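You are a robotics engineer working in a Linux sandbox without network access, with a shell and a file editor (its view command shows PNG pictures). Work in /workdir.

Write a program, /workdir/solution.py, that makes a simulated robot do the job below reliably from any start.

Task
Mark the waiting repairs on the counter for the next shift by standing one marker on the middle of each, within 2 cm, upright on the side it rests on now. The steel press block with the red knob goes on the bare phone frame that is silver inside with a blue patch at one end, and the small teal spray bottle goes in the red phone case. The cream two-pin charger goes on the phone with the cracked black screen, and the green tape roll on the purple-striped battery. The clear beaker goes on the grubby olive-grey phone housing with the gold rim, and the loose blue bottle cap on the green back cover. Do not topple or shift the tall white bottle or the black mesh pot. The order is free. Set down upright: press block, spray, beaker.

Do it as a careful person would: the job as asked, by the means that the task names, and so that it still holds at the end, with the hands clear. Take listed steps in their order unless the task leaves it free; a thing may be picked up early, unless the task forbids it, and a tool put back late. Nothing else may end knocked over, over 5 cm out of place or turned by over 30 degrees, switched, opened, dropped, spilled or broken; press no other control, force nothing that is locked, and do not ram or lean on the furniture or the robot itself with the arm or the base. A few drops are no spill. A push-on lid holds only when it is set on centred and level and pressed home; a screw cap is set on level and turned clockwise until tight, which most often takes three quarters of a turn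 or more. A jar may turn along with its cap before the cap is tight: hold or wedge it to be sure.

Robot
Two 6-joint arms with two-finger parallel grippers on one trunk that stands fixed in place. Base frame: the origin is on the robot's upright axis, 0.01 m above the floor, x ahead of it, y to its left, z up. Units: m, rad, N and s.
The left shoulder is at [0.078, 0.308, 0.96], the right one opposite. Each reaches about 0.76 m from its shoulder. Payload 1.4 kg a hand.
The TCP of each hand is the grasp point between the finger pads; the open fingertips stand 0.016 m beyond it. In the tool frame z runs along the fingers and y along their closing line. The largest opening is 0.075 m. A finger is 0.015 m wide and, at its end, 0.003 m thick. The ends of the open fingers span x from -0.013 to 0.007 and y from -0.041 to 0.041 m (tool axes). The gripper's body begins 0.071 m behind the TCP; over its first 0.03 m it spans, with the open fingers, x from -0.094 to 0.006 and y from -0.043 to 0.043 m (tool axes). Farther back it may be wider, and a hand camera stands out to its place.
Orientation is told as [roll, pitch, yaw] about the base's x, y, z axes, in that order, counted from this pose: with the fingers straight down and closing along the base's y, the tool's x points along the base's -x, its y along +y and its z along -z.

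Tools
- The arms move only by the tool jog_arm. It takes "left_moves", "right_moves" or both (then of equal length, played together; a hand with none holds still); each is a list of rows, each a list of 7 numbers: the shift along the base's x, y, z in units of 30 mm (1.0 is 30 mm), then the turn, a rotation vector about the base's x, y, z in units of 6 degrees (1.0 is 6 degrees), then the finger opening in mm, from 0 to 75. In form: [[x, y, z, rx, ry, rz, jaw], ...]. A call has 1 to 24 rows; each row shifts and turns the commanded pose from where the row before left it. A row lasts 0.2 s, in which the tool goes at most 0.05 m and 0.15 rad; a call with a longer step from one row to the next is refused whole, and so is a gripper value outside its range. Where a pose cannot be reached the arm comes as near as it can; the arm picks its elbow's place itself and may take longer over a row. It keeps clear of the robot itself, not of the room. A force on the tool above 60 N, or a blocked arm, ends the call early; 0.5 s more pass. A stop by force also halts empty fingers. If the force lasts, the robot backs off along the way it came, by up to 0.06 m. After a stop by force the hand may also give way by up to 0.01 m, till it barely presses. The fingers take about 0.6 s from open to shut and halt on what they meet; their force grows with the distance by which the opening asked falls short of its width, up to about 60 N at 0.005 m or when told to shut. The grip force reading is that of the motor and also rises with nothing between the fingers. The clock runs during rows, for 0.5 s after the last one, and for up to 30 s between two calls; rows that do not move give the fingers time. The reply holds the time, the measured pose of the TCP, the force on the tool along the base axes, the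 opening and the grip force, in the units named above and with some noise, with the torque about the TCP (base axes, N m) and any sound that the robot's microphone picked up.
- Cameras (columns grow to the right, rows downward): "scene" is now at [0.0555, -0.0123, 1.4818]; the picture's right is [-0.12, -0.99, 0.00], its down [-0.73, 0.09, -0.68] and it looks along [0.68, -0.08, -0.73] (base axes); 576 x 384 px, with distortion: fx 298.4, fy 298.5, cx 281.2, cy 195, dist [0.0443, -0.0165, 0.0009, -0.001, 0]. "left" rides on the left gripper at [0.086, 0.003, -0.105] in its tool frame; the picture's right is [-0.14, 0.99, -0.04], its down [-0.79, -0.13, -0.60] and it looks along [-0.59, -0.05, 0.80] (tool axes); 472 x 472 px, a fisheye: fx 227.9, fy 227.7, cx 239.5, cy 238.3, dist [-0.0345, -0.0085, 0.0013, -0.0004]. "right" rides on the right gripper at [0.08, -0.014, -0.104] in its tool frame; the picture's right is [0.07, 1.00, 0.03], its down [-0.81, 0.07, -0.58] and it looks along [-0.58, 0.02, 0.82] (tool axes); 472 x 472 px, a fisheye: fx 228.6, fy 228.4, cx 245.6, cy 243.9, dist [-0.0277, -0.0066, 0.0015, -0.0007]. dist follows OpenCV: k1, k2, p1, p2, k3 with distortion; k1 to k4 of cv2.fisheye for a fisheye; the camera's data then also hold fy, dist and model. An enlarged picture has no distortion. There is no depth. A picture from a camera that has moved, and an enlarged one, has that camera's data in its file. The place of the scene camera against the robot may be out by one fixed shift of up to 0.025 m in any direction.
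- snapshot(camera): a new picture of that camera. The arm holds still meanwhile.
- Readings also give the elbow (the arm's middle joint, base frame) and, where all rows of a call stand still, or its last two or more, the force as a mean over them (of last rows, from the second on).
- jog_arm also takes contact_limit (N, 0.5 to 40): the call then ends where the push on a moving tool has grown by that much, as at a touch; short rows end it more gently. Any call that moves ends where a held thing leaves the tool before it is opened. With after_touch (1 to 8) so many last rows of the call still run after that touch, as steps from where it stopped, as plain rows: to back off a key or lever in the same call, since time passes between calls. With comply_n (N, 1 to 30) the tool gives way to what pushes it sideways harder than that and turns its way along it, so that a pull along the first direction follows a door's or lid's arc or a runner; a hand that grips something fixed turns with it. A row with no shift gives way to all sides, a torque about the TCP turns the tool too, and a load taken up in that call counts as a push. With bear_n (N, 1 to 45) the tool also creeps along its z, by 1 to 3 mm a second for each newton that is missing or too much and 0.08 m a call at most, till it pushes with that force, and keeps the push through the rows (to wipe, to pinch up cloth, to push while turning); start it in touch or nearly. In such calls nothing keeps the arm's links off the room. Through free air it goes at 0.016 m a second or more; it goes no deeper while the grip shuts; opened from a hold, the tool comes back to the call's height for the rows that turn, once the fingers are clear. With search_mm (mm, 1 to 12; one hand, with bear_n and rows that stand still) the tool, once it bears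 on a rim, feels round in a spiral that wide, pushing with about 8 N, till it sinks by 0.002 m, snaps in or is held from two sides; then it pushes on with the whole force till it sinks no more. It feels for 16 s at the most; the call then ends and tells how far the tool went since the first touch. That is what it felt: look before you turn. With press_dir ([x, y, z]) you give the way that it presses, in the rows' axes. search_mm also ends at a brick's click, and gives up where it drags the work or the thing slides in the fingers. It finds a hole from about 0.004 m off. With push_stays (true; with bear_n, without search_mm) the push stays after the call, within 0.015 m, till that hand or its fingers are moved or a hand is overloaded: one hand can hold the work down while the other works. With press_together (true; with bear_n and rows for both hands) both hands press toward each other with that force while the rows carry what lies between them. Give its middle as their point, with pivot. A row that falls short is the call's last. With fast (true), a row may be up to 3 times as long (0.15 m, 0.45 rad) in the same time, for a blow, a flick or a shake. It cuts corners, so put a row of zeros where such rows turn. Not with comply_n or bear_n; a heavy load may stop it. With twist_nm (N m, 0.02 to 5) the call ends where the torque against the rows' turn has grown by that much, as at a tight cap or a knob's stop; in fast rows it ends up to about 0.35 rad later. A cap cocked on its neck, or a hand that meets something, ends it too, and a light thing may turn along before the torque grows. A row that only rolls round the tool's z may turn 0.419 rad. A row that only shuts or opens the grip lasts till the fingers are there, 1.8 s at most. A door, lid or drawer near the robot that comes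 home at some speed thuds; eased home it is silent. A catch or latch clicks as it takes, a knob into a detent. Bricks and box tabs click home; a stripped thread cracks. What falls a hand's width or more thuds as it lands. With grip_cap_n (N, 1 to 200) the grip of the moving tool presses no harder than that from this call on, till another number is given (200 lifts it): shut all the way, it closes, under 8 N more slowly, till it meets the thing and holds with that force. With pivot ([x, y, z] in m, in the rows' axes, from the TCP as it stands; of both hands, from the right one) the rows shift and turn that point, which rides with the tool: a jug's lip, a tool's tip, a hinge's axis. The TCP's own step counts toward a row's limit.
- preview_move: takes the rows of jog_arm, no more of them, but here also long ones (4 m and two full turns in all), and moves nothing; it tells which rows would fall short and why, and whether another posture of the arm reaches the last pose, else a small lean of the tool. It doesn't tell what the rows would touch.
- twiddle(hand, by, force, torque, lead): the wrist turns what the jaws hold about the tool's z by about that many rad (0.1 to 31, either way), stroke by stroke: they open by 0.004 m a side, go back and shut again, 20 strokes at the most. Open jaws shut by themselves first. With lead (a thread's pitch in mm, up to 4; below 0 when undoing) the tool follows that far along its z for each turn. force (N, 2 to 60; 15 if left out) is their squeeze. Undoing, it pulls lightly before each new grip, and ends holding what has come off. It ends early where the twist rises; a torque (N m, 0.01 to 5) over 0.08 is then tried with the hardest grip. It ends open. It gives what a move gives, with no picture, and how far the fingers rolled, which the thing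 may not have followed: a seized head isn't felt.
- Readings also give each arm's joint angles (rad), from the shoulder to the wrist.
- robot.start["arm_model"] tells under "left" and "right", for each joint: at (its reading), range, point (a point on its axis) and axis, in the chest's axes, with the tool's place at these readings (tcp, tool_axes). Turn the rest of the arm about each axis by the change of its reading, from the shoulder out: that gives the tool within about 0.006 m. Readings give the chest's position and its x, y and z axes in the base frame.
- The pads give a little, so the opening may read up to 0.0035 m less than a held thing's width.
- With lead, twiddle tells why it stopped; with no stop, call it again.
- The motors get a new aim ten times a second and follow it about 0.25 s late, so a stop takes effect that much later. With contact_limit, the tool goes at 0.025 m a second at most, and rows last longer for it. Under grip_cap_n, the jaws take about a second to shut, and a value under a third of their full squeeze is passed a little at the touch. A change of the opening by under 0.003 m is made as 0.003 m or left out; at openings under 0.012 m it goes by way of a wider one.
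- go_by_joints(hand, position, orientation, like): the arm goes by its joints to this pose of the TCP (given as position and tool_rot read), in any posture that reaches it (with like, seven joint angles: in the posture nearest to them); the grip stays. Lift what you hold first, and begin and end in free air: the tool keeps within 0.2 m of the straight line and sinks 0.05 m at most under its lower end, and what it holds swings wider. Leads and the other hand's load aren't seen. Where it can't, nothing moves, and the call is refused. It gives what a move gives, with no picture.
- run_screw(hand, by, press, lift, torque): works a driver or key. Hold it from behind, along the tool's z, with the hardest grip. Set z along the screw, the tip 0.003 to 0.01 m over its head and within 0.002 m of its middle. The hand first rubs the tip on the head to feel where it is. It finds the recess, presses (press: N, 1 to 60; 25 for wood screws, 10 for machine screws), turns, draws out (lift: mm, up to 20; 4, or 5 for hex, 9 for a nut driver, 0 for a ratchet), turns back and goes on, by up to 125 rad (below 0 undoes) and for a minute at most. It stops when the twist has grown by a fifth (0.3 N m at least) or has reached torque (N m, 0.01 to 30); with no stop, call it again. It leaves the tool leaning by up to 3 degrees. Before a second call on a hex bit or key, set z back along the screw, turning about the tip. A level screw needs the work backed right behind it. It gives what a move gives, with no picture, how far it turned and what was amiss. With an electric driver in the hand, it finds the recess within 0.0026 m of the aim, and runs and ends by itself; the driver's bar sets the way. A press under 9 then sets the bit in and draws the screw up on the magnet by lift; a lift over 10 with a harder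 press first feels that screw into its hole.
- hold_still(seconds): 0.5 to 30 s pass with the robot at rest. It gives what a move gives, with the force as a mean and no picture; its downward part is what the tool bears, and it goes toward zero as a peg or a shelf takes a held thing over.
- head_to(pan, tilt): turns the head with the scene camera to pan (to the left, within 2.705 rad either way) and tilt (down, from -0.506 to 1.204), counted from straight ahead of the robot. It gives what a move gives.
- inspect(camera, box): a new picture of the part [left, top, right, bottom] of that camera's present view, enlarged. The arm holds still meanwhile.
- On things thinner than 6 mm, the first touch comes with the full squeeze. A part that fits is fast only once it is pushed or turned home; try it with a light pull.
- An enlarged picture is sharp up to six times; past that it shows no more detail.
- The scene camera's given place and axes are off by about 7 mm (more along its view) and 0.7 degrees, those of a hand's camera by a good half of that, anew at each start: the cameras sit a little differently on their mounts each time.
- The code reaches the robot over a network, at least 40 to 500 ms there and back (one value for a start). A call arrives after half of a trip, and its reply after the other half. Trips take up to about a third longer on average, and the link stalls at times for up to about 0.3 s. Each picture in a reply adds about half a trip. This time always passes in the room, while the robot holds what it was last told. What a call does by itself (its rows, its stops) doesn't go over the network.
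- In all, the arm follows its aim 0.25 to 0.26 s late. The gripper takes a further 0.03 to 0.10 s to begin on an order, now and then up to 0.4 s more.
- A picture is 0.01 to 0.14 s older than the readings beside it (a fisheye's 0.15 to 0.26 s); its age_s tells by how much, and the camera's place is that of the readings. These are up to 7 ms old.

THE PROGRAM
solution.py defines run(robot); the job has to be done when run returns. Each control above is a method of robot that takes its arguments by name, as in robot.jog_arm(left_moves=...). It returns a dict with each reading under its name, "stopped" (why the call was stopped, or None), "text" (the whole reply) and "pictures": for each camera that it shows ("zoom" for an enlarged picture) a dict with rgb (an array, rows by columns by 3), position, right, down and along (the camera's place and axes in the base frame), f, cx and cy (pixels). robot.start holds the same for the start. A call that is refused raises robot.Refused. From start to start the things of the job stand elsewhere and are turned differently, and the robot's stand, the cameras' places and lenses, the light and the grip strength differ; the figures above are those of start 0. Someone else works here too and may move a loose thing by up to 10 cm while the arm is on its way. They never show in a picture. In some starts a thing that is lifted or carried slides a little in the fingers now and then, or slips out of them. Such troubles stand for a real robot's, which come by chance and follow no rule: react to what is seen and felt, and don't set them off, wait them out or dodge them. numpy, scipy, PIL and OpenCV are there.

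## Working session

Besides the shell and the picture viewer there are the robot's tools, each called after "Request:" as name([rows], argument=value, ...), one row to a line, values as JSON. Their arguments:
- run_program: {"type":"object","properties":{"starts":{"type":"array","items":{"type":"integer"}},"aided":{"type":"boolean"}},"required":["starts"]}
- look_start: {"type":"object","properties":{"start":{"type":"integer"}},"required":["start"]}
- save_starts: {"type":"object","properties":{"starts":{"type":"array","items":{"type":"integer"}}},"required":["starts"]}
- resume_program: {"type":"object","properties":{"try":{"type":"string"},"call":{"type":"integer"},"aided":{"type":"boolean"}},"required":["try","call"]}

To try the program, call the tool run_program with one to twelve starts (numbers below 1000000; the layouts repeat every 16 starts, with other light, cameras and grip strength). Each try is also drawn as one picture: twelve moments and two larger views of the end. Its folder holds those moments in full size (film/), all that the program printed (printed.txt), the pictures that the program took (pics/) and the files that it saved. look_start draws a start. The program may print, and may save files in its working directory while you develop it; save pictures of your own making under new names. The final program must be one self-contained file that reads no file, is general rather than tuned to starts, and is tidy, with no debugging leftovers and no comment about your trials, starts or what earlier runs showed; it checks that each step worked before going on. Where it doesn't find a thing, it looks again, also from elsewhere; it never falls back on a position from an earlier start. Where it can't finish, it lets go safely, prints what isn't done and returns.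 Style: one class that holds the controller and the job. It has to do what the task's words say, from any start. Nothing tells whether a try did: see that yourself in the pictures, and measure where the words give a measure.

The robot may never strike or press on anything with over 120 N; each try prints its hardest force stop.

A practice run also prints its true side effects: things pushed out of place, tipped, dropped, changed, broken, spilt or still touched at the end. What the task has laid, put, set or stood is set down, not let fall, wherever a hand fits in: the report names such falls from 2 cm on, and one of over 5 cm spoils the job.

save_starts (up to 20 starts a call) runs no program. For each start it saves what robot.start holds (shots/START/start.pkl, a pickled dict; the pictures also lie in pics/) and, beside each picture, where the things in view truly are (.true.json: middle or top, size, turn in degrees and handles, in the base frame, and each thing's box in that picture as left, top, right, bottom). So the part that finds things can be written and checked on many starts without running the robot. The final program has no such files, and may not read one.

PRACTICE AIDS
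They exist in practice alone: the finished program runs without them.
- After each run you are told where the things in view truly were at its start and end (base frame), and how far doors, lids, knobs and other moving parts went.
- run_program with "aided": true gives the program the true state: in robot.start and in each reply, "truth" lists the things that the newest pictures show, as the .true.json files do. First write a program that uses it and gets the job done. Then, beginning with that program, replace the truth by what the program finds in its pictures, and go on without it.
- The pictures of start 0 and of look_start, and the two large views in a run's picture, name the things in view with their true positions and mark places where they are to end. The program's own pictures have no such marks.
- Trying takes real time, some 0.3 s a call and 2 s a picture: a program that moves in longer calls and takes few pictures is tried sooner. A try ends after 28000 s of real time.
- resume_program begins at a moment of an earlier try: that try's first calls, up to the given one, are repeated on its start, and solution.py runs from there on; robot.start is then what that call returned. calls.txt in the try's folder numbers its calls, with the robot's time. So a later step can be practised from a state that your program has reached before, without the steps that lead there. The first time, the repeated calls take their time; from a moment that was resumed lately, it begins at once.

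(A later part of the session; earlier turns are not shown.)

Request:
run_program(starts=[64,67,71,74,10,13,15,38], aided=true)

```text
start 64: the program crashed; ended at 39 s after 19 calls; force stops 0; side effects: none; picture: runs/018_start64/film.png
truly, at the start (base frame, m): display press block middle [0.553, 0.067, 0.815], turned -86.0 degrees; blue phone frame middle [0.637, 0.111, 0.794], turned -3.0 degrees; water bottle cap middle [0.474, -0.28, 0.798], turned -132.0 degrees; phone back cover middle [0.47, -0.368, 0.793], turned -95.0 degrees; insulating tape middle [0.607, -0.419, 0.8], turned 8.0 degrees; purple-striped phone battery middle [0.652, -0.242, 0.793], turned -10.0 degrees; phone charger middle [0.389, -0.275, 0.802], turned -91.0 degrees; cracked phone middle [0.489, -0.055, 0.795], turned -80.0 degrees; screen cleaner spray middle [0.446, 0.016, 0.852], turned 116.0 degrees; phone case middle [0.63, -0.079, 0.795], turned 1.0 degrees; lab beaker middle [0.473, 0.09, 0.838], turned -23.0 degrees; old phone housing middle [0.462, 0.248, 0.794], turned -17.0 degrees; distilled water bottle middle [0.803, -0.157, 0.878], turned -151.0 degrees; pen pot middle [0.574, 0.345, 0.842], turned 15.0 degrees; spray button middle [0.446, 0.016, 0.925], slid to -0.0 (shut 0.0, open 0.005); phone back cover middle [0.494, -0.183, 0.805], turned 82.0 degrees
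truly, at the end (base frame, m): display press block middle [0.553, 0.067, 0.815], turned -86.0 degrees; blue phone frame middle [0.637, 0.111, 0.794], turned -3.0 degrees; water bottle cap middle [0.474, -0.28, 0.798], turned -132.0 degrees; phone back cover middle [0.47, -0.368, 0.793], turned -95.0 degrees; insulating tape middle [0.607, -0.419, 0.8], turned 8.0 degrees; purple-striped phone battery middle [0.652, -0.242, 0.793], turned -10.0 degrees; phone charger middle [0.389, -0.275, 0.802], turned -91.0 degrees; cracked phone middle [0.489, -0.055, 0.795], turned -80.0 degrees; screen cleaner spray middle [0.446, 0.016, 0.852], turned 116.0 degrees; phone case middle [0.63, -0.079, 0.795], turned 1.0 degrees; lab beaker middle [0.478, 0.12, 0.838], turned -23.0 degrees; old phone housing middle [0.462, 0.248, 0.794], turned -17.0 degrees; distilled water bottle middle [0.803, -0.157, 0.878], turned -151.0 degrees; pen pot middle [0.574, 0.345, 0.842], turned 15.0 degrees; spray button middle [0.446, 0.016, 0.925], slid to -0.0 (shut 0.0, open 0.005); cream-backed phone display middle [0.495, 0.136, 0.701], turned -71.0 degrees
truly, parts that move: spray button slides from 0 (shut) to 5 (open) mm: -0 at the start, -0 to -0 on the way, -0 at the end
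Traceback (most recent call last):
  File "solution.py", line 1332, in run
    me.pick(arm, 'beaker')
    ~~~~~~~^^^^^^^^^^^^^^^
  File "solution.py", line 1171, in pick
    self.confirm(arm, name)
    ~~~~~~~~~~~~^^^^^^^^^^^
  File "solution.py", line 1147, in confirm
    raise RuntimeError("something has been moved")
RuntimeError: something has been moved

start 67: the program ran to its end; ended at 786 s after 440 calls; force stops 0; side effects: the hand isn't clear of beaker; picture: runs/018_start67/film.png
truly, at the start (base frame, m): display press block middle [0.556, 0.13, 0.835], turned 160.0 degrees; blue phone frame middle [0.672, 0.13, 0.814], turned -7.0 degrees; water bottle cap middle [0.486, -0.243, 0.818], turned -149.0 degrees; phone back cover middle [0.472, -0.328, 0.813], turned -98.0 degrees; insulating tape middle [0.613, -0.323, 0.819], turned 114.0 degrees; purple-striped phone battery middle [0.65, -0.207, 0.812], turned 160.0 degrees; phone charger middle [0.386, -0.268, 0.822], turned -83.0 degrees; cracked phone middle [0.503, -0.028, 0.814], turned -103.0 degrees; screen cleaner spray middle [0.458, 0.065, 0.871], turned -55.0 degrees; phone case middle [0.647, -0.055, 0.815], turned -6.0 degrees; lab beaker middle [0.462, 0.159, 0.857], turned -87.0 degrees; old phone housing middle [0.533, 0.308, 0.813], turned 100.0 degrees; distilled water bottle middle [0.86, -0.142, 0.897], turned -90.0 degrees; pen pot middle [0.788, 0.321, 0.859], turned 116.0 degrees; phone back cover middle [0.504, -0.145, 0.824], turned 81.0 degrees; flat display box middle [0.508, -0.141, 0.815], turned -98.0 degrees
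truly, at the end (base frame, m): display press block middle [0.556, 0.13, 0.835], turned 160.0 degrees; blue phone frame middle [0.672, 0.13, 0.814], turned -7.0 degrees; water bottle cap middle [0.486, -0.243, 0.818], turned -149.0 degrees; phone back cover middle [0.472, -0.328, 0.813], turned -98.0 degrees; insulating tape middle [0.613, -0.323, 0.819], turned 114.0 degrees; purple-striped phone battery middle [0.65, -0.207, 0.812], turned 160.0 degrees; phone charger middle [0.386, -0.268, 0.822], turned -83.0 degrees; cracked phone middle [0.503, -0.028, 0.814], turned -103.0 degrees; screen cleaner spray middle [0.458, 0.065, 0.871], turned -55.0 degrees; phone case middle [0.647, -0.055, 0.815], turned -6.0 degrees; lab beaker middle [0.426, 0.169, 0.857], turned -151.0 degrees; old phone housing middle [0.533, 0.308, 0.813], turned 100.0 degrees; distilled water bottle middle [0.86, -0.142, 0.897], turned -90.0 degrees; pen pot middle [0.788, 0.321, 0.859], turned 116.0 degrees; spray button middle [0.458, 0.065, 0.945], slid to -0.0 (shut 0.0, open 0.005); cream-backed phone display middle [0.512, 0.174, 0.72], turned -72.0 degrees
truly, parts that move: spray button slides from 0 (shut) to 5 (open) mm: -0 at the start, -0 to -0 on the way, -0 at the end
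lid 4 off -0.3 lean2 0 
T 15 F 9 H 0.087 tilt 28 w 4.6 g 13.6 lean 2 slid 4 off -0.1 lean2 0 
T 16 F 22 H 0.079 tilt 13 w 4.8 g 23.9 lean 1 slid 4 off -0.1 lean2 0 
T 17 F 22 H 0.079 tilt 26 w 4.5 g 23.6 lean 3 slid -1 off -1.4 lean2 0 
T 18 F 14 H 0.079 tilt 31 w 4.2 g 13.1 lean 5 slid 3 off -1.3 lean2 0 
T 19 F 22 H 0.079 tilt 23 w 4.6 g 24.0 lean 2 slid 2 off -0.2 lean2 0 
T 20 F 22 H 0.079 tilt 17 w 4.7 g 23.7 lean 2 slid 2 off 0.2 lean2 0 
T 21 F 9 H 0.087 tilt 23 w 4.5 g 9.0 lean 1 slid -1 off 1.7 lean2 0 
T 22 F 22 H 0.087 tilt 21 w 4.6 g 23.9 lean 1 slid -1 off -1.1 lean2 0 
T 23 F 9 H 0.079 tilt 31 w 4.4 g 11.4 lean 4 slid 0 off -4.3 lean2 0 
T 24 F 22 H 0.087 tilt 27 w 4.3 g 24.1 lean 1 slid 3 off -5.4 lean2 0 
T 25 F 9 H 0.087 tilt 30 w 4.6 g 11.8 lean 1 slid -0 off -0.2 lean2 0 
T 26 F 22 H 0.079 tilt 22 w 4.5 g 24.0 lean 2 slid 3 off -0.6 lean2 0 
T 27 F 14 H 0.087 tilt 27 w 4.8 g 13.5 lean 3 slid -1 off 0.9 lean2 0 
T 28 F 9 H 0.079 tilt 34 w 5.9 g 12.2 lean 2 slid -0 off 0.1 lean2 0 
T 29 F 14 H 0.079 tilt 8 w 5.0 g 14.0 lean 0 slid 5 off 0.2 lean2 0 
T 30 F 22 H 0.079 tilt 34 w 4.4 g 24.0 lean 3 slid -1 off -1.6 lean2 0 
T 31 F 22 H 0.079 tilt 19 w 4.7 g 23.6 lean 2 slid 1 off -1.1 lean2 0 
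T 32 F 9 H 0.087 tilt 29 w 5.2 g 12.8 lean 2 slid -0 off -0.8 lean2 0 
T 33 F 9 H 0.079 tilt 11 w 5.0 g 12.2 lean 4 slid 4 off -1.6 lean2 0 
T 34 F 22 H 0.079 tilt 11 w 5.2 g 23.7 lean 2 slid 2 off -0.2 lean2 0 
T 35 F 22 H 0.079 tilt 10 w 5.4 g 24.3 lean 1 slid 0 off -1.2 lean2 0 
T 36 F 22 H 0.087 tilt 21 w 4.3 g 24.2 lean 2 slid -2 off -2.2 lean2 0 
T 37 F 22 H 0.079 tilt 11 w 5.0 g 23.3 lean 3 slid 5 off -0.8 lean2 0 
T 38 F 14 H 0.087 tilt 30 w 5.2 g 13.9 lean 4 slid -0 off -1.2 lean2 0 
T 39 F 22 H 0.087 tilt 24 w 4.0 g 24.4 lean 1 slid 4 off 0.3 lean2 0 
T 40 F 22 H 0.087 tilt 9 w 4.2 g 24.1 lean 0 slid 3 off 4.2 lean2 0 
T 41 F 22 H 0.079 tilt 13 w 5.7 g 23.9 lean 2 slid -2 off 0.0 lean2 0 
T 42 F 14 H 0.079 tilt 26 w 5.3 g 12.8 lean 4 slid -0 off -6.1 lean2 0 
T 43 F 9 H 0.079 tilt 30 w 4.7 g 12.1 lean 2 slid 4 off -1.2 lean2 0 
T 44 F 22 H 0.087 tilt 27 w 8.1 g 37.5 lean 3 slid -7 off 1.4 lean2 7 
T 45 F 22 H 0.079 tilt 30 w 5.5 g 23.1 lean 3 slid 3 off -0.1 lean2 0 
T 46 F 22 H 0.079 tilt 33 w 8.7 g 38.6 lean 2 slid -0 off 2.7 lean2 5 
T 47 F 22 H 0.079 tilt 15 w 4.8 g 24.6 lean 1 slid 3 off -0.1 lean2 0 
T 48 F 9 H 0.087 tilt 13 w 4.4 g 7.7 lean 1 slid 2 off 0.3 lean2 0 
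T 49 F 22 H 0.079 tilt 33 w 9.5 g 33.9 lean 3 slid -2 off -2.8 lean2 0

start 71: the program ran to its end; ended at 887 s after 454 calls; force stops 0; side effects: beaker is still touched; picture: runs/018_start71/film.png
truly, at the start (base frame, m): display press block middle [0.538, 0.243, 0.825], turned 66.0 degrees; blue phone frame middle [0.638, 0.267, 0.804], turned 14.0 degrees; water bottle cap middle [0.536, -0.129, 0.808], turned -62.0 degrees; phone back cover middle [0.551, -0.215, 0.803], turned -80.0 degrees; insulating tape middle [0.7, -0.248, 0.809], turned 155.0 degrees; purple-striped phone battery middle [0.7, -0.06, 0.802], turned 19.0 degrees; phone charger middle [0.463, -0.134, 0.812], turned -93.0 degrees; cracked phone middle [0.518, 0.08, 0.804], turned -92.0 degrees; screen cleaner spray middle [0.479, 0.16, 0.861], turned -118.0 degrees; phone case middle [0.662, 0.082, 0.805], turned 5.0 degrees; lab beaker middle [0.435, 0.225, 0.847], turned 27.0 degrees; old phone housing middle [0.462, 0.465, 0.803], turned -36.0 degrees; distilled water bottle middle [0.805, 0.047, 0.887], turned -2.0 degrees; pen pot middle [0.699, 0.5, 0.848], turned -78.0 degrees; spray button middle [0.479, 0.16, 0.935], slid to -0.0 (shut 0.0, open 0.005); phone back cover middle [0.539, -0.034, 0.814], turned 92.0 degrees
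truly, at the end (base frame, m): display press block middle [0.538, 0.243, 0.825], turned 66.0 degrees; blue phone frame middle [0.638, 0.267, 0.804], turned 14.0 degrees; water bottle cap middle [0.536, -0.129, 0.808], turned -62.0 degrees; phone back cover middle [0.551, -0.215, 0.803], turned -80.0 degrees; insulating tape middle [0.7, -0.248, 0.809], turned 155.0 degrees; purple-striped phone battery middle [0.7, -0.06, 0.802], turned 19.0 degrees; phone charger middle [0.463, -0.134, 0.812], turned -93.0 degrees; cracked phone middle [0.52, 0.071, 0.804], turned -85.0 degrees; screen cleaner spray middle [0.502, 0.136, 0.861], turned -113.0 degrees; phone case middle [0.662, 0.082, 0.805], turned 5.0 degrees; lab beaker middle [0.379, 0.133, 0.842], turned -44.0 degrees; old phone housing middle [0.462, 0.465, 0.803], turned -36.0 degrees; distilled water bottle middle [0.805, 0.047, 0.887], turned -2.0 degrees; pen pot middle [0.699, 0.5, 0.848], turned -78.0 degrees; spray button middle [0.502, 0.136, 0.935], slid to -0.0 (shut 0.0, open 0.005); red glue tube middle [0.482, 0.172, 0.717], turned 102.0 degrees
truly, parts that move: spray button slides from 0 (shut) to 5 (open) mm: -0 at the start, -0 to -0 on the way, -0 at the end
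 slid -2 off 0.8 lean2 0 
T 15 F 14 H 0.087 tilt 22 w 5.1 g 17.8 lean 1 slid 3 off -0.4 lean2 0 
T 16 F 22 H 0.087 tilt 24 w 5.1 g 24.2 lean 3 slid 6 off -0.2 lean2 0 
T 17 F 22 H 0.087 tilt 15 w 4.8 g 22.4 lean 2 slid 4 off 1.4 lean2 0 
T 18 F 22 H 0.079 tilt 12 w 5.7 g 21.3 lean 2 slid 3 off 1.2 lean2 0 
T 19 F 14 H 0.079 tilt 10 w 6.0 g 16.5 lean 2 slid 6 off -0.3 lean2 0 
T 20 F 9 H 0.079 tilt 33 w 6.0 g 43.3 lean 3 slid -1 off -0.2 lean2 0 
T 21 F 22 H 0.079 tilt 26 w 6.0 g 21.7 lean 2 slid 6 off -0.2 lean2 0 
T 22 F 22 H 0.079 tilt 30 w 6.0 g 21.7 lean 3 slid 0 off -1.3 lean2 0 
T 23 F 22 H 0.079 tilt 31 w 5.7 g 21.8 lean 3 slid 2 off 0.1 lean2 0 
T 24 F 22 H 0.079 tilt 31 w 6.0 g 36.5 lean 2 slid 6 off -0.2 lean2 0 
T 25 F 9 H 0.079 tilt 12 w 6.3 g 11.9 lean 2 slid 2 off -0.3 lean2 0 
T 26 F 22 H 0.079 tilt 25 w 5.7 g 22.4 lean 5 slid -0 off 0.5 lean2 0 
T 27 F 22 H 0.087 tilt 21 w 5.4 g 22.0 lean 2 slid 3 off 0.1 lean2 0 
T 28 F 14 H 0.087 tilt 24 w 5.7 g 12.9 lean 1 slid 1 off -0.5 lean2 0 
T 29 F 22 H 0.079 tilt 28 w 6.0 g 22.1 lean 5 slid 2 off -0.3 lean2 0 
T 30 F 9 H 0.087 tilt 11 w 5.7 g 11.4 lean 1 slid 3 off 1.7 lean2 0 
T 31 F 22 H 0.079 tilt 25 w 5.7 g 21.9 lean 5 slid 2 off 2.3 lean2 0 
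T 32 F 14 H 0.079 tilt 25 w 6.0 g 16.3 lean 2 slid 2 off -0.2 lean2 0 
T 33 F 22 H 0.087 tilt 34 w 5.7 g 21.3 lean 1 slid 3 off 0.5 lean2 0 
T 34 F 9 H 0.087 tilt 24 w 5.4 g 10.7 lean 1 slid 3 off 1.1 lean2 0 
T 35 F 9 H 0.087 tilt 10 w 5.4 g 11.9 lean 2 slid 2 off -0.0 lean2 0 
T 36 F 22 H 0.079 tilt 10 w 6.6 g 41.5 lean 2 slid -0 off -1.6 lean2 0 
T 37 F 9 H 0.079 tilt 20 w 6.3 g 6.2 lean 3 slid 3 off -1.0 lean2 0 
T 38 F 9 H 0.087 tilt 26 w 5.7 g 13.0 lean 2 slid 2 off 0.2 lean2 0 
T 39 F 22 H 0.079 tilt 9 w 6.0 g 22.5 lean 2 slid 3 off 1.0 lean2 0 
T 40 F 22 H 0.079 tilt 27 w 5.7 g 22.2 lean 2 slid 3 off -0.9 lean2 0 
T 41 F 9 H 0.087 tilt 16 w 5.1 g 11.9 lean 1 slid 3 off -0.9 lean2 0 
T 42 F 9 H 0.079 tilt 22 w 6.0 g 8.1 lean 2 slid 4 off 1.4 lean2 0 
T 43 F 14 H 0.079 tilt 24 w 5.7 g 16.4 lean 4 slid -1 off -0.6 lean2 7 
T 44 F 22 H 0.079 tilt 17 w 6.3 g 40.0 lean 8 slid -6 off 0.7 lean2 15 
T 45 F 14 H 0.079 tilt 27 w 6.0 g 16.9 lean 10 slid -7 off -5.8 lean2 18 
T 46 F 9 H 0.079 tilt 31 w 4.8 g 12.2 lean 11 slid -7 off -1.7 lean2 17 
T 47 F 22 H 0.079 tilt 16 w 5.1 g 21.4 lean 6 slid -3 off -1.4 lean2 13 
T 48 F 9 H 0.087 tilt 24 w 7.2 g 8.2 lean 9 slid -6 off -2.8 lean2 18 
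T 49 F 22 H 0.087 tilt 10 w 4.2 g 22.4 lean 4 slid -8 off 0.1 lean2 16

start 74: the program ran to its end; ended at 829 s after 474 calls; force stops 0; side effects: beaker is still touched; picture: runs/018_start74/film.png
truly, at the start (base frame, m): display press block middle [0.54, 0.224, 0.825], turned -111.0 degrees; blue phone frame middle [0.631, 0.214, 0.803], turned 7.0 degrees; water bottle cap middle [0.514, -0.173, 0.808], turned -72.0 degrees; phone back cover middle [0.525, -0.259, 0.803], turned -83.0 degrees; insulating tape middle [0.663, -0.29, 0.809], turned -80.0 degrees; purple-striped phone battery middle [0.676, -0.12, 0.802], turned 5.0 degrees; phone charger middle [0.443, -0.179, 0.812], turned -85.0 degrees; cracked phone middle [0.503, 0.035, 0.804], turned -90.0 degrees; screen cleaner spray middle [0.438, 0.135, 0.861], turned 30.0 degrees; phone case middle [0.644, 0.031, 0.805], turned 3.0 degrees; lab beaker middle [0.428, 0.272, 0.847], turned -160.0 degrees; old phone housing middle [0.439, 0.42, 0.803], turned -73.0 degrees; distilled water bottle middle [0.811, -0.005, 0.887], turned -61.0 degrees; pen pot middle [0.612, 0.365, 0.85], turned -177.0 degrees; spray button middle [0.438, 0.135, 0.935], slid to -0.0 (shut 0.0, open 0.005); phone back cover middle [0.516, -0.08, 0.814], turned 90.0 degrees
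truly, at the end (base frame, m): display press block middle [0.54, 0.224, 0.825], turned -111.0 degrees; blue phone frame middle [0.631, 0.214, 0.803], turned 7.0 degrees; water bottle cap middle [0.514, -0.173, 0.808], turned -72.0 degrees; phone back cover middle [0.525, -0.259, 0.803], turned -83.0 degrees; insulating tape middle [0.663, -0.29, 0.809], turned -80.0 degrees; purple-striped phone battery middle [0.676, -0.12, 0.802], turned 5.0 degrees; phone charger middle [0.443, -0.179, 0.812], turned -85.0 degrees; cracked phone middle [0.503, 0.035, 0.804], turned -90.0 degrees; screen cleaner spray middle [0.438, 0.135, 0.861], turned 30.0 degrees; phone case middle [0.644, 0.031, 0.805], turned 3.0 degrees; lab beaker middle [0.363, 0.219, 0.844], turned -85.0 degrees; old phone housing middle [0.439, 0.42, 0.803], turned -73.0 degrees; distilled water bottle middle [0.811, -0.005, 0.887], turned -61.0 degrees; pen pot middle [0.612, 0.365, 0.85], turned -177.0 degrees; spray button middle [0.438, 0.135, 0.935], slid to -0.0 (shut 0.0, open 0.005); cream-backed phone display middle [0.474, 0.236, 0.71], turned -64.0 degrees
truly, parts that move: spray button slides from 0 (shut) to 5 (open) mm: -0 at the start, -0 to -0 on the way, -0 at the end
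off -0.2 lean2 0 
T 16 F 9 H 0.079 tilt 32 w 5.7 g 13.2 lean 1 slid 2 off 1.3 lean2 0 
T 17 F 9 H 0.079 tilt 9 w 5.1 g 10.1 lean 2 slid 5 off 1.7 lean2 0 
T 18 F 22 H 0.087 tilt 31 w 4.8 g 22.4 lean 2 slid 1 off -12.4 lean2 0 
T 19 F 9 H 0.079 tilt 19 w 8.8 g 30.7 lean 2 slid 2 off 0.1 lean2 0 
T 20 F 22 H 0.079 tilt 19 w 4.8 g 23.6 lean 1 slid 1 off 2.7 lean2 0 
T 21 F 9 H 0.079 tilt 25 w 5.1 g 9.1 lean 1 slid 3 off 0.2 lean2 0 
T 22 F 22 H 0.087 tilt 25 w 4.8 g 24.6 lean 2 slid 6 off -0.0 lean2 0 
T 23 F 9 H 0.087 tilt 27 w 4.8 g 6.7 lean 1 slid 4 off 0.7 lean2 0 
T 24 F 14 H 0.079 tilt 21 w 8.4 g 16.2 lean 2 slid 3 off -0.9 lean2 0 
T 25 F 22 H 0.087 tilt 8 w 6.4 g 29.1 lean 2 slid 4 off -4.9 lean2 0 
T 26 F 9 H 0.079 tilt 32 w 9.7 g 29.1 lean 1 slid 6 off -0.5 lean2 0 
T 27 F 14 H 0.087 tilt 28 w 8.4 g 17.4 lean 1 slid 3 off 1.8 lean2 0 
T 28 F 14 H 0.079 tilt 25 w 8.8 g 13.5 lean 1 slid 5 off -1.0 lean2 0 
T 29 F 22 H 0.079 tilt 19 w 8.4 g 32.7 lean 2 slid 3 off -2.0 lean2 0 
T 30 F 9 H 0.079 tilt 20 w 8.6 g 28.0 lean 2 slid -0 off -0.1 lean2 6 
T 31 F 9 H 0.079 tilt 21 w 7.7 g 12.6 lean 5 slid -4 off -5.7 lean2 13 
T 32 F 22 H 0.079 tilt 29 w 4.8 g 23.6 lean 6 slid -6 off -2.1 lean2 14 
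T 33 F 22 H 0.087 tilt 19 w 5.1 g 22.7 lean 3 slid -9 off -1.2 lean2 11 
T 34 F 22 H 0.079 tilt 33 w 5.9 g 22.9 lean 10 slid -4 off 2.6 lean2 12 
T 35 F 22 H 0.079 tilt 20 w 6.4 g 34.1 lean 7 slid -5 off -4.9 lean2 12 
T 36 F 9 H 0.087 tilt 18 w 5.3 g 13.4 lean 6 slid -4 off -0.1 lean2 13 
T 37 F 14 H 0.079 tilt 17 w 6.6 g 44.1 lean 6 slid -10 off -5.1 lean2 11 
T 38 F 22 H 0.087 tilt 32 w 5.3 g 23.2 lean 13 slid -13 off -2.4 lean2 20 
T 39 F 9 H 0.087 tilt 25 w 5.1 g 12.5 lean 12 slid -6 off -1.4 lean2 19 
T 40 F 22 H 0.087 tilt 16 w 5.3 g 25.1 lean 8 slid -8 off -4.8 lean2 20 
T 41 F 22 H 0.079 tilt 20 w 7.0 g 34.1 lean 14 slid -9 off -1.5 lean2 18 
T 42 F 14 H 0.079 tilt 22 w 6.2 g 12.8 lean 11 slid -5 off -0.3 lean2 17 
T 43 F 22 H 0.079 tilt 23 w 5.9 g 23.4 lean 11 slid -12 off -3.5 lean2 18 
T 44 F 22 H 0.079 tilt 14 w 8.4 g 24.5 lean 10 slid -14 off -4.9 lean2 18 
T 45 F 14 H 0.079 tilt 30 w 4.8 g 13.0 lean 14 slid -8 off -3.7 lean2 20 
T 46 F 22 H 0.087 tilt 33 w 5.7 g 23.0 lean 12 slid -7 off -1.0 lean2 19 
T 47 F 9 H 0.087 tilt 12 w 4.8 g 13.1 lean 8 slid -12 off -3.5 lean2 15 
T 48 F 9 H 0.079 tilt 19 w 16.3 g 8.3 lean 12 slid 10 off 10.3 lean2 13 STUCK
   U pitch off -0.4 lean2 22 FREE
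T 49 F 22 H 0.079 tilt 22 w 4.6 g 23.7 lean 4 slid 4 off 7.6 lean2 11

start 10: the program ran to its end; ended at 733 s after 467 calls; force stops 0; side effects: beaker is still touched; picture: runs/018_start10/film.png
truly, at the start (base frame, m): display press block middle [0.54, 0.224, 0.825], turned -111.0 degrees; blue phone frame middle [0.631, 0.214, 0.803], turned 7.0 degrees; water bottle cap middle [0.514, -0.173, 0.808], turned -72.0 degrees; phone back cover middle [0.525, -0.259, 0.803], turned -83.0 degrees; insulating tape middle [0.663, -0.29, 0.809], turned -80.0 degrees; purple-striped phone battery middle [0.676, -0.12, 0.802], turned 5.0 degrees; phone charger middle [0.443, -0.179, 0.812], turned -85.0 degrees; cracked phone middle [0.503, 0.035, 0.804], turned -90.0 degrees; screen cleaner spray middle [0.438, 0.135, 0.861], turned 30.0 degrees; phone case middle [0.644, 0.031, 0.805], turned 3.0 degrees; lab beaker middle [0.428, 0.272, 0.847], turned -160.0 degrees; old phone housing middle [0.439, 0.42, 0.803], turned -73.0 degrees; distilled water bottle middle [0.811, -0.005, 0.887], turned -61.0 degrees; pen pot middle [0.612, 0.365, 0.85], turned -177.0 degrees; spray button middle [0.438, 0.135, 0.935], slid to -0.0 (shut 0.0, open 0.005); phone back cover middle [0.516, -0.08, 0.814], turned 90.0 degrees
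truly, at the end (base frame, m): display press block middle [0.54, 0.224, 0.825], turned -111.0 degrees; blue phone frame middle [0.631, 0.214, 0.803], turned 7.0 degrees; water bottle cap middle [0.514, -0.173, 0.808], turned -72.0 degrees; phone back cover middle [0.525, -0.259, 0.803], turned -83.0 degrees; insulating tape middle [0.663, -0.29, 0.809], turned -80.0 degrees; purple-striped phone battery middle [0.676, -0.12, 0.802], turned 5.0 degrees; phone charger middle [0.443, -0.179, 0.812], turned -85.0 degrees; cracked phone middle [0.503, 0.035, 0.804], turned -90.0 degrees; screen cleaner spray middle [0.438, 0.135, 0.861], turned 30.0 degrees; phone case middle [0.644, 0.031, 0.805], turned 3.0 degrees; lab beaker middle [0.368, 0.229, 0.845], turned -37.0 degrees; old phone housing middle [0.439, 0.42, 0.803], turned -73.0 degrees; distilled water bottle middle [0.811, -0.005, 0.887], turned -61.0 degrees; pen pot middle [0.612, 0.365, 0.85], turned -177.0 degrees; spray button middle [0.438, 0.135, 0.935], slid to -0.0 (shut 0.0, open 0.005); cream-backed phone display middle [0.474, 0.236, 0.71], turned -64.0 degrees
truly, parts that move: spray button slides from 0 (shut) to 5 (open) mm: -0 at the start, -0 to -0 on the way, -0 at the end
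14 H 0.087 tilt 13 w 5.9 g 13.0 lean 1 slid 0 off 5.5 lean2 0 
T 17 F 22 H 0.079 tilt 33 w 6.6 g 41.6 lean 1 slid 3 off 0.7 lean2 0 
T 18 F 14 H 0.087 tilt 29 w 5.6 g 14.0 lean 1 slid 2 off 0.3 lean2 0 
T 19 F 22 H 0.087 tilt 20 w 5.3 g 23.3 lean 2 slid -2 off -0.6 lean2 7 
T 20 F 9 H 0.079 tilt 25 w 5.9 g 7.0 lean 5 slid -2 off 1.3 lean2 6 
T 21 F 9 H 0.087 tilt 31 w 5.6 g 10.3 lean 3 slid 2 off 1.2 lean2 0 
T 22 F 22 H 0.087 tilt 19 w 4.9 g 23.3 lean 2 slid -4 off 3.2 lean2 8 
T 23 F 9 H 0.079 tilt 23 w 5.6 g 11.6 lean 2 slid -3 off 2.1 lean2 8 
T 24 F 22 H 0.079 tilt 11 w 5.3 g 23.6 lean 3 slid 5 off 0.9 lean2 0 
T 25 F 14 H 0.087 tilt 27 w 3.8 g 12.4 lean 1 slid -4 off 0.8 lean2 8 
T 26 F 14 H 0.079 tilt 22 w 4.9 g 13.1 lean 3 slid -4 off 0.4 lean2 7 
T 27 F 22 H 0.087 tilt 23 w 3.8 g 24.4 lean 2 slid 1 off -1.0 lean2 10 
T 28 F 22 H 0.087 tilt 12 w 7.7 g 41.0 lean 2 slid 1 off 0.6 lean2 6 
T 29 F 22 H 0.079 tilt 15 w 5.9 g 22.4 lean 5 slid -4 off 0.0 lean2 11 
T 30 F 22 H 0.079 tilt 17 w 5.3 g 23.0 lean 5 slid -4 off 0.2 lean2 12 
T 31 F 9 H 0.079 tilt 32 w 6.3 g 9.1 lean 9 slid -8 off 2.2 lean2 12 
T 32 F 9 H 0.079 tilt 24 w 5.9 g 12.7 lean 8 slid -6 off -1.4 lean2 14 
T 33 F 14 H 0.079 tilt 16 w 5.9 g 47.9 lean 6 slid -2 off 1.9 lean2 11 
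T 34 F 22 H 0.087 tilt 13 w 5.6 g 23.1 lean 4 slid -3 off 1.0 lean2 11 
T 35 F 22 H 0.079 tilt 18 w 5.9 g 41.5 lean 5 slid -4 off 2.1 lean2 10 
T 36 F 9 H 0.079 tilt 8 w 6.3 g 47.6 lean 5 slid -1 off -2.6 lean2 10 
T 37 F 22 H 0.079 tilt 23 w 5.9 g 21.9 lean 9 slid -6 off 1.5 lean2 13 
T 38 F 22 H 0.079 tilt 14 w 6.3 g 30.3 lean 7 slid 1 off 12.2 lean2 8 STUCK
   U pitch off -1.7 lean2 13 FREE
T 39 F 14 H 0.087 tilt 30 w 4.6 g 17.9 lean 12 slid -4 off -4.0 lean2 17 
T 40 F 14 H 0.079 tilt 31 w 5.9 g 12.6 lean 9 slid -10 off -1.3 lean2 16 
T 41 F 22 H 0.079 tilt 16 w 6.3 g 38.8 lean 9 slid -4 off -1.2 lean2 13 
T 42 F 9 H 0.079 tilt 31 w 5.9 g 12.3 lean 10 slid -8 off -0.9 lean2 15 
T 43 F 22 H 0.087 tilt 32 w 4.6 g 21.7 lean 9 slid -4 off -6.1 lean2 17 
T 44 F 22 H 0.079 tilt 23 w 4.2 g 24.5 lean 7 slid 9 off 12.7 lean2 10 STUCK
   U wide off -4.6 lean2 12 FREE
T 45 F 14 H 0.079 tilt 12 w 5.9 g 12.3 lean 8 slid 0 off -0.3 lean2 13 
T 46 F 9 H 0.079 tilt 21 w 9.1 g 29.0 lean 8 slid -4 off 2.0 lean2 13 
T 47 F 22 H 0.087 tilt 24 w 7.0 g 32.4 lean 9 slid -5 off -4.2 lean2 15 
T 48 F 14 H 0.079 tilt 24 w 5.3 g 13.4 lean 8 slid -5 off 0.9 lean2 15 
T 49 F 14 H 0.079 tilt 14 w 6.3 g 44.6 lean 8 slid -4 off 0.4 lean2 13

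start 13: the program crashed; ended at 621 s after 368 calls; force stops 0; side effects: beaker is still touched; picture: runs/018_start13/film.png
truly, at the start (base frame, m): display press block middle [0.586, 0.134, 0.83], turned 128.0 degrees; blue phone frame middle [0.688, 0.152, 0.808], turned -8.0 degrees; water bottle cap middle [0.496, -0.213, 0.813], turned -79.0 degrees; phone back cover middle [0.491, -0.312, 0.808], turned -91.0 degrees; insulating tape middle [0.623, -0.363, 0.814], turned -104.0 degrees; purple-striped phone battery middle [0.674, -0.198, 0.807], turned -20.0 degrees; phone charger middle [0.416, -0.216, 0.817], turned -102.0 degrees; cracked phone middle [0.522, -0.005, 0.809], turned -97.0 degrees; screen cleaner spray middle [0.456, 0.09, 0.866], turned 162.0 degrees; phone case middle [0.666, -0.046, 0.81], turned -4.0 degrees; lab beaker middle [0.485, 0.197, 0.852], turned -163.0 degrees; old phone housing middle [0.505, 0.294, 0.808], turned 105.0 degrees; distilled water bottle middle [0.836, -0.109, 0.892], turned 73.0 degrees; pen pot middle [0.647, 0.317, 0.857], turned 106.0 degrees; phone back cover middle [0.521, -0.126, 0.819], turned 81.0 degrees; spray button middle [0.456, 0.09, 0.94], slid to -0.0 (shut 0.0, open 0.005)
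truly, at the end (base frame, m): display press block middle [0.586, 0.134, 0.83], turned 128.0 degrees; blue phone frame middle [0.688, 0.152, 0.808], turned -8.0 degrees; water bottle cap middle [0.496, -0.213, 0.813], turned -79.0 degrees; phone back cover middle [0.491, -0.312, 0.808], turned -91.0 degrees; insulating tape middle [0.623, -0.363, 0.814], turned -104.0 degrees; purple-striped phone battery middle [0.674, -0.198, 0.807], turned -20.0 degrees; phone charger middle [0.416, -0.216, 0.817], turned -102.0 degrees; cracked phone middle [0.522, -0.005, 0.809], turned -97.0 degrees; screen cleaner spray middle [0.455, 0.089, 0.866], turned 162.0 degrees; phone case middle [0.666, -0.046, 0.81], turned -4.0 degrees; lab beaker middle [0.521, 0.076, 0.852], turned 161.0 degrees; old phone housing middle [0.505, 0.294, 0.808], turned 105.0 degrees; distilled water bottle middle [0.836, -0.109, 0.892], turned 73.0 degrees; pen pot middle [0.647, 0.317, 0.857], turned 106.0 degrees; spray button middle [0.455, 0.089, 0.94], slid to -0.0 (shut 0.0, open 0.005); red glue tube middle [0.506, 0.088, 0.722], turned 91.0 degrees
truly, parts that move: spray button slides from 0 (shut) to 5 (open) mm: -0 at the start, -0 to -0 on the way, -0 at the end
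2.3 lean2 0 
T 16 F 14 H 0.087 tilt 31 w 4.6 g 12.5 lean 2 slid 4 off 0.3 lean2 0 
T 17 F 22 H 0.079 tilt 34 w 6.7 g 46.2 lean 1 slid 1 off 0.3 lean2 0 
T 18 F 22 H 0.079 tilt 28 w 5.5 g 23.9 lean 4 slid 3 off -3.0 lean2 0 
T 19 F 22 H 0.079 tilt 30 w 5.5 g 23.4 lean 3 slid 5 off -0.2 lean2 0 
T 20 F 22 H 0.087 tilt 19 w 4.9 g 23.2 lean 3 slid 2 off -0.9 lean2 0 
T 21 F 14 H 0.079 tilt 10 w 6.4 g 49.6 lean 3 slid 1 off 2.8 lean2 0 
T 22 F 22 H 0.079 tilt 34 w 5.5 g 23.3 lean 2 slid 6 off -0.2 lean2 0 
T 23 F 14 H 0.087 tilt 28 w 5.5 g 13.9 lean 2 slid 3 off 0.4 lean2 0 
T 24 F 9 H 0.079 tilt 10 w 6.7 g 7.2 lean 2 slid 2 off 1.6 lean2 0 
T 25 F 22 H 0.087 tilt 9 w 5.8 g 23.6 lean 1 slid 1 off 1.1 lean2 0 
T 26 F 22 H 0.079 tilt 21 w 4.9 g 23.4 lean 4 slid 9 off -0.7 lean2 0 
T 27 F 22 H 0.079 tilt 8 w 7.2 g 43.1 lean 2 slid -4 off -0.6 lean2 0 
T 28 F 14 H 0.079 tilt 8 w 8.4 g 11.4 lean 1 slid -4 off 0.9 lean2 0 
T 29 F 22 H 0.087 tilt 9 w 5.2 g 24.0 lean 1 slid 6 off -0.1 lean2 0 
T 30 F 22 H 0.079 tilt 15 w 5.2 g 23.9 lean 4 slid 4 off -1.9 lean2 0 
T 31 F 9 H 0.079 tilt 16 w 6.1 g 10.3 lean 3 slid 3 off -0.4 lean2 0 
T 32 F 22 H 0.079 tilt 26 w 5.2 g 23.6 lean 2 slid 6 off -0.2 lean2 0 
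T 33 F 14 H 0.079 tilt 23 w 5.5 g 13.1 lean 5 slid 2 off -3.1 lean2 0 
T 34 F 9 H 0.079 tilt 28 w 5.2 g 12.9 lean 4 slid 5 off -1.8 lean2 0 
T 35 F 22 H 0.079 tilt 12 w 5.8 g 23.3 lean 2 slid 4 off -1.1 lean2 0 
Traceback (most recent call last):
  File "solution.py", line 1348, in run
    me.move(arm, pos + 0.028 * UP, rot, CREEP)
    ~~~~~~~^^^^^^^^^^^^^^^^^^^^^^^^^^^^^^^^^^^
  File "solution.py", line 1023, in move
    self.follow(arm, arm.sag + joints_for(arm, places, np.broadcast_to(rot, (len(places), 3, 3))), pace)
    ~~~~~~~~~~~^^^^^^^^^^^^^^^^^^^^^^^^^^^^^^^^^^^^^^^^^^^^^^^^^^^^^^^^^^^^^^^^^^^^^^^^^^^^^^^^^^^^^^^^^
  File "solution.py", line 1018, in follow
    self.check(arm, self.robot.jog_arm(**{f"{arm.hand}_moves": rows[first:first + 24]}, **options))
    ~~~~~~~~~~^^^^^^^^^^^^^^^^^^^^^^^^^^^^^^^^^^^^^^^^^^^^^^^^^^^^^^^^^^^^^^^^^^^^^^^^^^^^^^^^^^^^^
  File "solution.py", line 1000, in check
    raise RuntimeError(reply["stopped"])
RuntimeError: stopped in row 5 (left hand): the held thing left the tool; the commanded pose is now the measured one

start 15: the program ran to its end; ended at 873 s after 475 calls; force stops 0; side effects: beaker tipped; beaker was dropped, not set down; picture: runs/018_start15/film.png
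truly, at the start (base frame, m): display press block middle [0.591, 0.197, 0.816], turned 92.0 degrees; blue phone frame middle [0.672, 0.172, 0.794], turned -9.0 degrees; water bottle cap middle [0.512, -0.207, 0.799], turned -69.0 degrees; phone back cover middle [0.509, -0.283, 0.794], turned -75.0 degrees; insulating tape middle [0.662, -0.249, 0.8], turned 36.0 degrees; purple-striped phone battery middle [0.684, -0.159, 0.793], turned -7.0 degrees; phone charger middle [0.445, -0.216, 0.803], turned -91.0 degrees; cracked phone middle [0.516, 0.008, 0.795], turned -86.0 degrees; screen cleaner spray middle [0.471, 0.093, 0.852], turned -132.0 degrees; phone case middle [0.665, -0.013, 0.796], turned -2.0 degrees; lab beaker middle [0.493, 0.193, 0.838], turned 13.0 degrees; old phone housing middle [0.48, 0.39, 0.794], turned -145.0 degrees; distilled water bottle middle [0.87, -0.06, 0.878], turned 117.0 degrees; pen pot middle [0.66, 0.327, 0.84], turned -18.0 degrees; spray button middle [0.471, 0.093, 0.926], slid to -0.0 (shut 0.0, open 0.005); square brass spacer middle [0.168, 0.687, 0.793], turned -12.0 degrees
truly, at the end (base frame, m): display press block middle [0.608, 0.203, 0.816], turned 117.0 degrees; blue phone frame middle [0.678, 0.172, 0.794], turned -12.0 degrees; water bottle cap middle [0.512, -0.207, 0.799], turned -69.0 degrees; phone back cover middle [0.509, -0.283, 0.794], turned -75.0 degrees; insulating tape middle [0.662, -0.249, 0.8], turned 36.0 degrees; purple-striped phone battery middle [0.684, -0.159, 0.793], turned -7.0 degrees; phone charger middle [0.445, -0.216, 0.803], turned -91.0 degrees; cracked phone middle [0.516, 0.008, 0.795], turned -86.0 degrees; screen cleaner spray middle [0.446, 0.09, 0.852], turned -73.0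 degrees; phone case middle [0.665, -0.013, 0.796], turned -2.0 degrees; old phone housing middle [0.48, 0.39, 0.794], turned -145.0 degrees; distilled water bottle middle [0.87, -0.06, 0.878], turned 117.0 degrees; pen pot middle [0.66, 0.327, 0.84], turned -18.0 degrees; spray button middle [0.446, 0.09, 0.926], slid to -0.0 (shut 0.0, open 0.005); red glue tube middle [0.498, 0.1, 0.708], turned 94.0 degrees; cream-backed phone display middle [0.513, 0.206, 0.701], turned -68.0 degrees
truly, parts that move: spray button slides from 0 (shut) to 5 (open) mm: -0 at the start, -0 to -0 on the way, -0 at the end
 13.7 lean 1 slid 6 off 1.1 lean2 0 
T 15 F 22 H 0.079 tilt 21 w 5.7 g 23.2 lean 3 slid 4 off 0.2 lean2 0 
T 16 F 22 H 0.087 tilt 15 w 5.7 g 23.1 lean 2 slid -0 off 2.2 lean2 0 
T 17 F 14 H 0.079 tilt 12 w 6.2 g 49.7 lean 5 slid 1 off 1.2 lean2 0 
T 18 F 22 H 0.079 tilt 27 w 5.7 g 23.8 lean 3 slid 4 off 2.2 lean2 0 
T 19 F 9 H 0.079 tilt 17 w 5.9 g 10.7 lean 2 slid 2 off 0.2 lean2 0 
T 20 F 22 H 0.079 tilt 14 w 6.2 g 23.8 lean 2 slid 1 off 0.5 lean2 0 
T 21 F 22 H 0.087 tilt 18 w 5.4 g 23.5 lean 2 slid 4 off 0.9 lean2 0 
T 22 F 22 H 0.087 tilt 25 w 4.9 g 23.8 lean 4 slid 2 off 1.6 lean2 0 
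T 23 F 22 H 0.079 tilt 28 w 5.9 g 23.5 lean 3 slid 3 off 0.6 lean2 0 
T 24 F 14 H 0.079 tilt 24 w 5.9 g 12.3 lean 3 slid 4 off 1.4 lean2 0 
T 25 F 14 H 0.087 tilt 33 w 5.7 g 13.4 lean 1 slid 1 off 0.8 lean2 0 
T 26 F 9 H 0.079 tilt 24 w 5.4 g 13.0 lean 2 slid 3 off 2.7 lean2 0 
T 27 F 22 H 0.079 tilt 19 w 5.4 g 24.0 lean 4 slid 3 off -0.5 lean2 0 
T 28 F 9 H 0.087 tilt 23 w 5.4 g 13.0 lean 3 slid 1 off 0.9 lean2 0 
T 29 F 22 H 0.079 tilt 30 w 5.4 g 23.7 lean 4 slid 5 off -0.3 lean2 0 
T 30 F 14 H 0.079 tilt 8 w 6.5 g 42.0 lean 6 slid -3 off 1.2 lean2 0 
T 31 F 22 H 0.079 tilt 21 w 5.7 g 23.8 lean 4 slid 6 off 1.8 lean2 0 
T 32 F 14 H 0.079 tilt 13 w 8.9 g 17.9 lean 4 slid -8 off 0.9 lean2 0 
T 33 F 14 H 0.079 tilt 24 w 5.4 g 13.2 lean 2 slid 5 off 0.5 lean2 0 
T 34 F 9 H 0.079 tilt 27 w 6.5 g 22.9 lean 3 slid 1 off 1.9 lean2 0 
T 35 F 14 H 0.079 tilt 25 w 6.2 g 12.7 lean 3 slid 4 off 1.2 lean2 0 
T 36 F 9 H 0.079 tilt 18 w 7.0 g 13.3 lean 4 slid -3 off 1.9 lean2 0 
T 37 F 22 H 0.087 tilt 23 w 5.1 g 24.1 lean 1 slid 3 off -0.2 lean2 0 
T 38 F 22 H 0.079 tilt 32 w 5.4 g 23.4 lean 3 slid 4 off -0.8 lean2 0 
T 39 F 14 H 0.079 tilt 14 w 6.7 g 9.3 lean 3 slid -8 off 0.0 lean2 0 
T 40 F 9 H 0.079 tilt 19 w 5.9 g 13.5 lean 3 slid 5 off 1.0 lean2 0 
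T 41 F 22 H 0.087 tilt 9 w 6.2 g 49.0 lean 4 slid -8 off 1.1 lean2 0 
T 42 F 9 H 0.079 tilt 14 w 6.2 g 12.4 lean 4 slid 2 off 0.2 lean2 0 
T 43 F 22 H 0.079 tilt 11 w 7.0 g 46.5 lean 3 slid -4 off 0.2 lean2 0 
T 44 F 22 H 0.079 tilt 29 w 5.7 g 24.0 lean 1 slid 5 off 2.6 lean2 0 
T 45 F 22 H 0.079 tilt 27 w 5.7 g 23.9 lean 2 slid 3 off -0.2 lean2 0 
T 46 F 22 H 0.079 tilt 17 w 5.7 g 24.1 lean 2 slid 4 off 0.2 lean2 0 
T 47 F 22 H 0.079 tilt 14 w 15.1 g 17.0 lean 4 slid -20 off -0.2 lean2 0 
T 48 F 14 H 0.087 tilt 14 w 0.0 g 4.2 lean 90 slid 18 off -26.3 lean2 90 
T 49 F 22 H 0.079 tilt 15 w 0.0 g 44.4 lean 90 slid 29 off 2.3 lean2 90

start 38: the program ran to its end; ended at 866 s after 446 calls; force stops 0; side effects: the hand isn't clear of beaker; picture: runs/018_start38/film.png
truly, at the start (base frame, m): display press block middle [0.564, 0.169, 0.827], turned 135.0 degrees; blue phone frame middle [0.657, 0.159, 0.806], turned 13.0 degrees; water bottle cap middle [0.498, -0.209, 0.81], turned -64.0 degrees; phone back cover middle [0.512, -0.308, 0.805], turned -90.0 degrees; insulating tape middle [0.653, -0.341, 0.812], turned 153.0 degrees; purple-striped phone battery middle [0.676, -0.172, 0.805], turned 1.0 degrees; phone charger middle [0.439, -0.212, 0.814], turned -79.0 degrees; cracked phone middle [0.519, -0.016, 0.806], turned -95.0 degrees; screen cleaner spray middle [0.492, 0.07, 0.864], turned -88.0 degrees; phone case middle [0.656, -0.027, 0.807], turned -2.0 degrees; lab beaker middle [0.466, 0.156, 0.85], turned -90.0 degrees; old phone housing middle [0.555, 0.382, 0.806], turned -107.0 degrees; distilled water bottle middle [0.853, -0.072, 0.89], turned -96.0 degrees; pen pot middle [0.782, 0.425, 0.85], turned -15.0 degrees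; spray button middle [0.492, 0.07, 0.937], slid to -0.0 (shut 0.0, open 0.005); phone back cover middle [0.518, -0.124, 0.817], turned 84.0 degrees
truly, at the end (base frame, m): display press block middle [0.586, 0.168, 0.827], turned 124.0 degrees; blue phone frame middle [0.666, 0.159, 0.806], turned 12.0 degrees; water bottle cap middle [0.498, -0.209, 0.81], turned -64.0 degrees; phone back cover middle [0.512, -0.308, 0.805], turned -90.0 degrees; insulating tape middle [0.653, -0.341, 0.812], turned 153.0 degrees; purple-striped phone battery middle [0.676, -0.172, 0.805], turned 1.0 degrees; phone charger middle [0.439, -0.212, 0.814], turned -79.0 degrees; cracked phone middle [0.519, -0.016, 0.806], turned -95.0 degrees; screen cleaner spray middle [0.492, 0.07, 0.864], turned -88.0 degrees; phone case middle [0.656, -0.027, 0.807], turned -2.0 degrees; lab beaker middle [0.479, 0.197, 0.85], turned 179.0 degrees; old phone housing middle [0.555, 0.382, 0.806], turned -107.0 degrees; distilled water bottle middle [0.853, -0.072, 0.89], turned -96.0 degrees; pen pot middle [0.782, 0.425, 0.85], turned -15.0 degrees; spray button middle [0.492, 0.07, 0.937], slid to -0.0 (shut 0.0, open 0.005); cream-backed phone display middle [0.511, 0.195, 0.712], turned -70.0 degrees
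truly, parts that move: spray button slides from 0 (shut) to 5 (open) mm: -0 at the start, -0 to -0 on the way, -0 at the end
 w 4.8 g 14.1 lean 1 slid 3 off 0.3 lean2 0 
T 15 F 9 H 0.079 tilt 26 w 6.4 g 13.3 lean 4 slid -4 off -1.4 lean2 0 
T 16 F 22 H 0.079 tilt 18 w 5.6 g 24.8 lean 2 slid 3 off -1.7 lean2 0 
T 17 F 14 H 0.087 tilt 23 w 4.8 g 13.9 lean 3 slid 4 off 2.7 lean2 0 
T 18 F 22 H 0.079 tilt 29 w 6.0 g 24.5 lean 2 slid -3 off -0.9 lean2 0 
T 19 F 9 H 0.079 tilt 20 w 5.4 g 7.2 lean 1 slid 3 off 0.3 lean2 0 
T 20 F 9 H 0.087 tilt 33 w 6.4 g 8.2 lean 1 slid -1 off 1.7 lean2 0 
T 21 F 22 H 0.079 tilt 15 w 5.6 g 24.1 lean 2 slid 3 off 0.3 lean2 0 
T 22 F 22 H 0.087 tilt 28 w 4.8 g 25.2 lean 3 slid 2 off 2.0 lean2 0 
T 23 F 22 H 0.079 tilt 8 w 6.0 g 24.2 lean 1 slid 3 off 1.0 lean2 0 
T 24 F 22 H 0.079 tilt 28 w 6.0 g 50.4 lean 2 slid -2 off -1.0 lean2 0 
T 25 F 14 H 0.079 tilt 18 w 5.8 g 13.0 lean 1 slid 5 off 0.5 lean2 0 
T 26 F 22 H 0.079 tilt 9 w 6.0 g 52.6 lean 1 slid 5 off 0.4 lean2 0 
T 27 F 9 H 0.079 tilt 25 w 6.4 g 13.6 lean 2 slid -3 off -0.0 lean2 0 
T 28 F 9 H 0.079 tilt 9 w 6.0 g 7.9 lean 1 slid 6 off -0.1 lean2 0 
T 29 F 22 H 0.079 tilt 11 w 6.0 g 24.7 lean 1 slid 2 off 0.6 lean2 0 
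T 30 F 22 H 0.079 tilt 33 w 5.4 g 23.7 lean 2 slid 2 off 1.7 lean2 0 
T 31 F 22 H 0.087 tilt 30 w 4.8 g 24.8 lean 2 slid 4 off 0.9 lean2 0 
T 32 F 9 H 0.079 tilt 9 w 6.0 g 12.5 lean 2 slid 4 off 0.6 lean2 0 
T 33 F 22 H 0.079 tilt 31 w 6.8 g 46.9 lean 2 slid -2 off 0.8 lean2 0 
T 34 F 22 H 0.079 tilt 14 w 5.0 g 23.9 lean 3 slid 5 off -0.2 lean2 0 
T 35 F 14 H 0.079 tilt 29 w 6.2 g 13.8 lean 3 slid -2 off -1.1 lean2 0 
T 36 F 22 H 0.079 tilt 16 w 5.2 g 24.7 lean 1 slid 5 off -3.2 lean2 0 
T 37 F 22 H 0.087 tilt 11 w 5.6 g 24.4 lean 1 slid 2 off 0.7 lean2 0 
T 38 F 9 H 0.079 tilt 24 w 6.2 g 20.7 lean 2 slid -1 off -0.1 lean2 0 
T 39 F 14 H 0.079 tilt 8 w 6.0 g 13.4 lean 2 slid 6 off 1.5 lean2 0 
T 40 F 22 H 0.087 tilt 12 w 5.2 g 23.5 lean 1 slid -1 off 1.3 lean2 0 
T 41 F 14 H 0.079 tilt 17 w 6.2 g 13.8 lean 2 slid -0 off 0.2 lean2 0 
T 42 F 9 H 0.079 tilt 26 w 6.4 g 12.2 lean 4 slid -0 off -2.7 lean2 0 
T 43 F 14 H 0.087 tilt 14 w 5.6 g 13.2 lean 2 slid 3 off -0.4 lean2 0 
T 44 F 14 H 0.087 tilt 21 w 4.8 g 13.1 lean 3 slid 1 off 1.2 lean2 0 
T 45 F 9 H 0.079 tilt 15 w 6.0 g 11.8 lean 1 slid 5 off 1.2 lean2 0 
T 46 F 22 H 0.087 tilt 28 w 6.0 g 26.4 lean 2 slid -0 off 0.1 lean2 0 
T 47 F 22 H 0.087 tilt 17 w 4.2 g 24.4 lean 2 slid 4 off 0.4 lean2 0 
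T 48 F 9 H 0.079 tilt 17 w 5.8 g 7.6 lean 2 slid 4 off 0.8 lean2 0 
T 49 F 22 H 0.079 tilt 24 w 5.6 g 24.1 lean 3 slid 0 off 0.1 lean2 0
```

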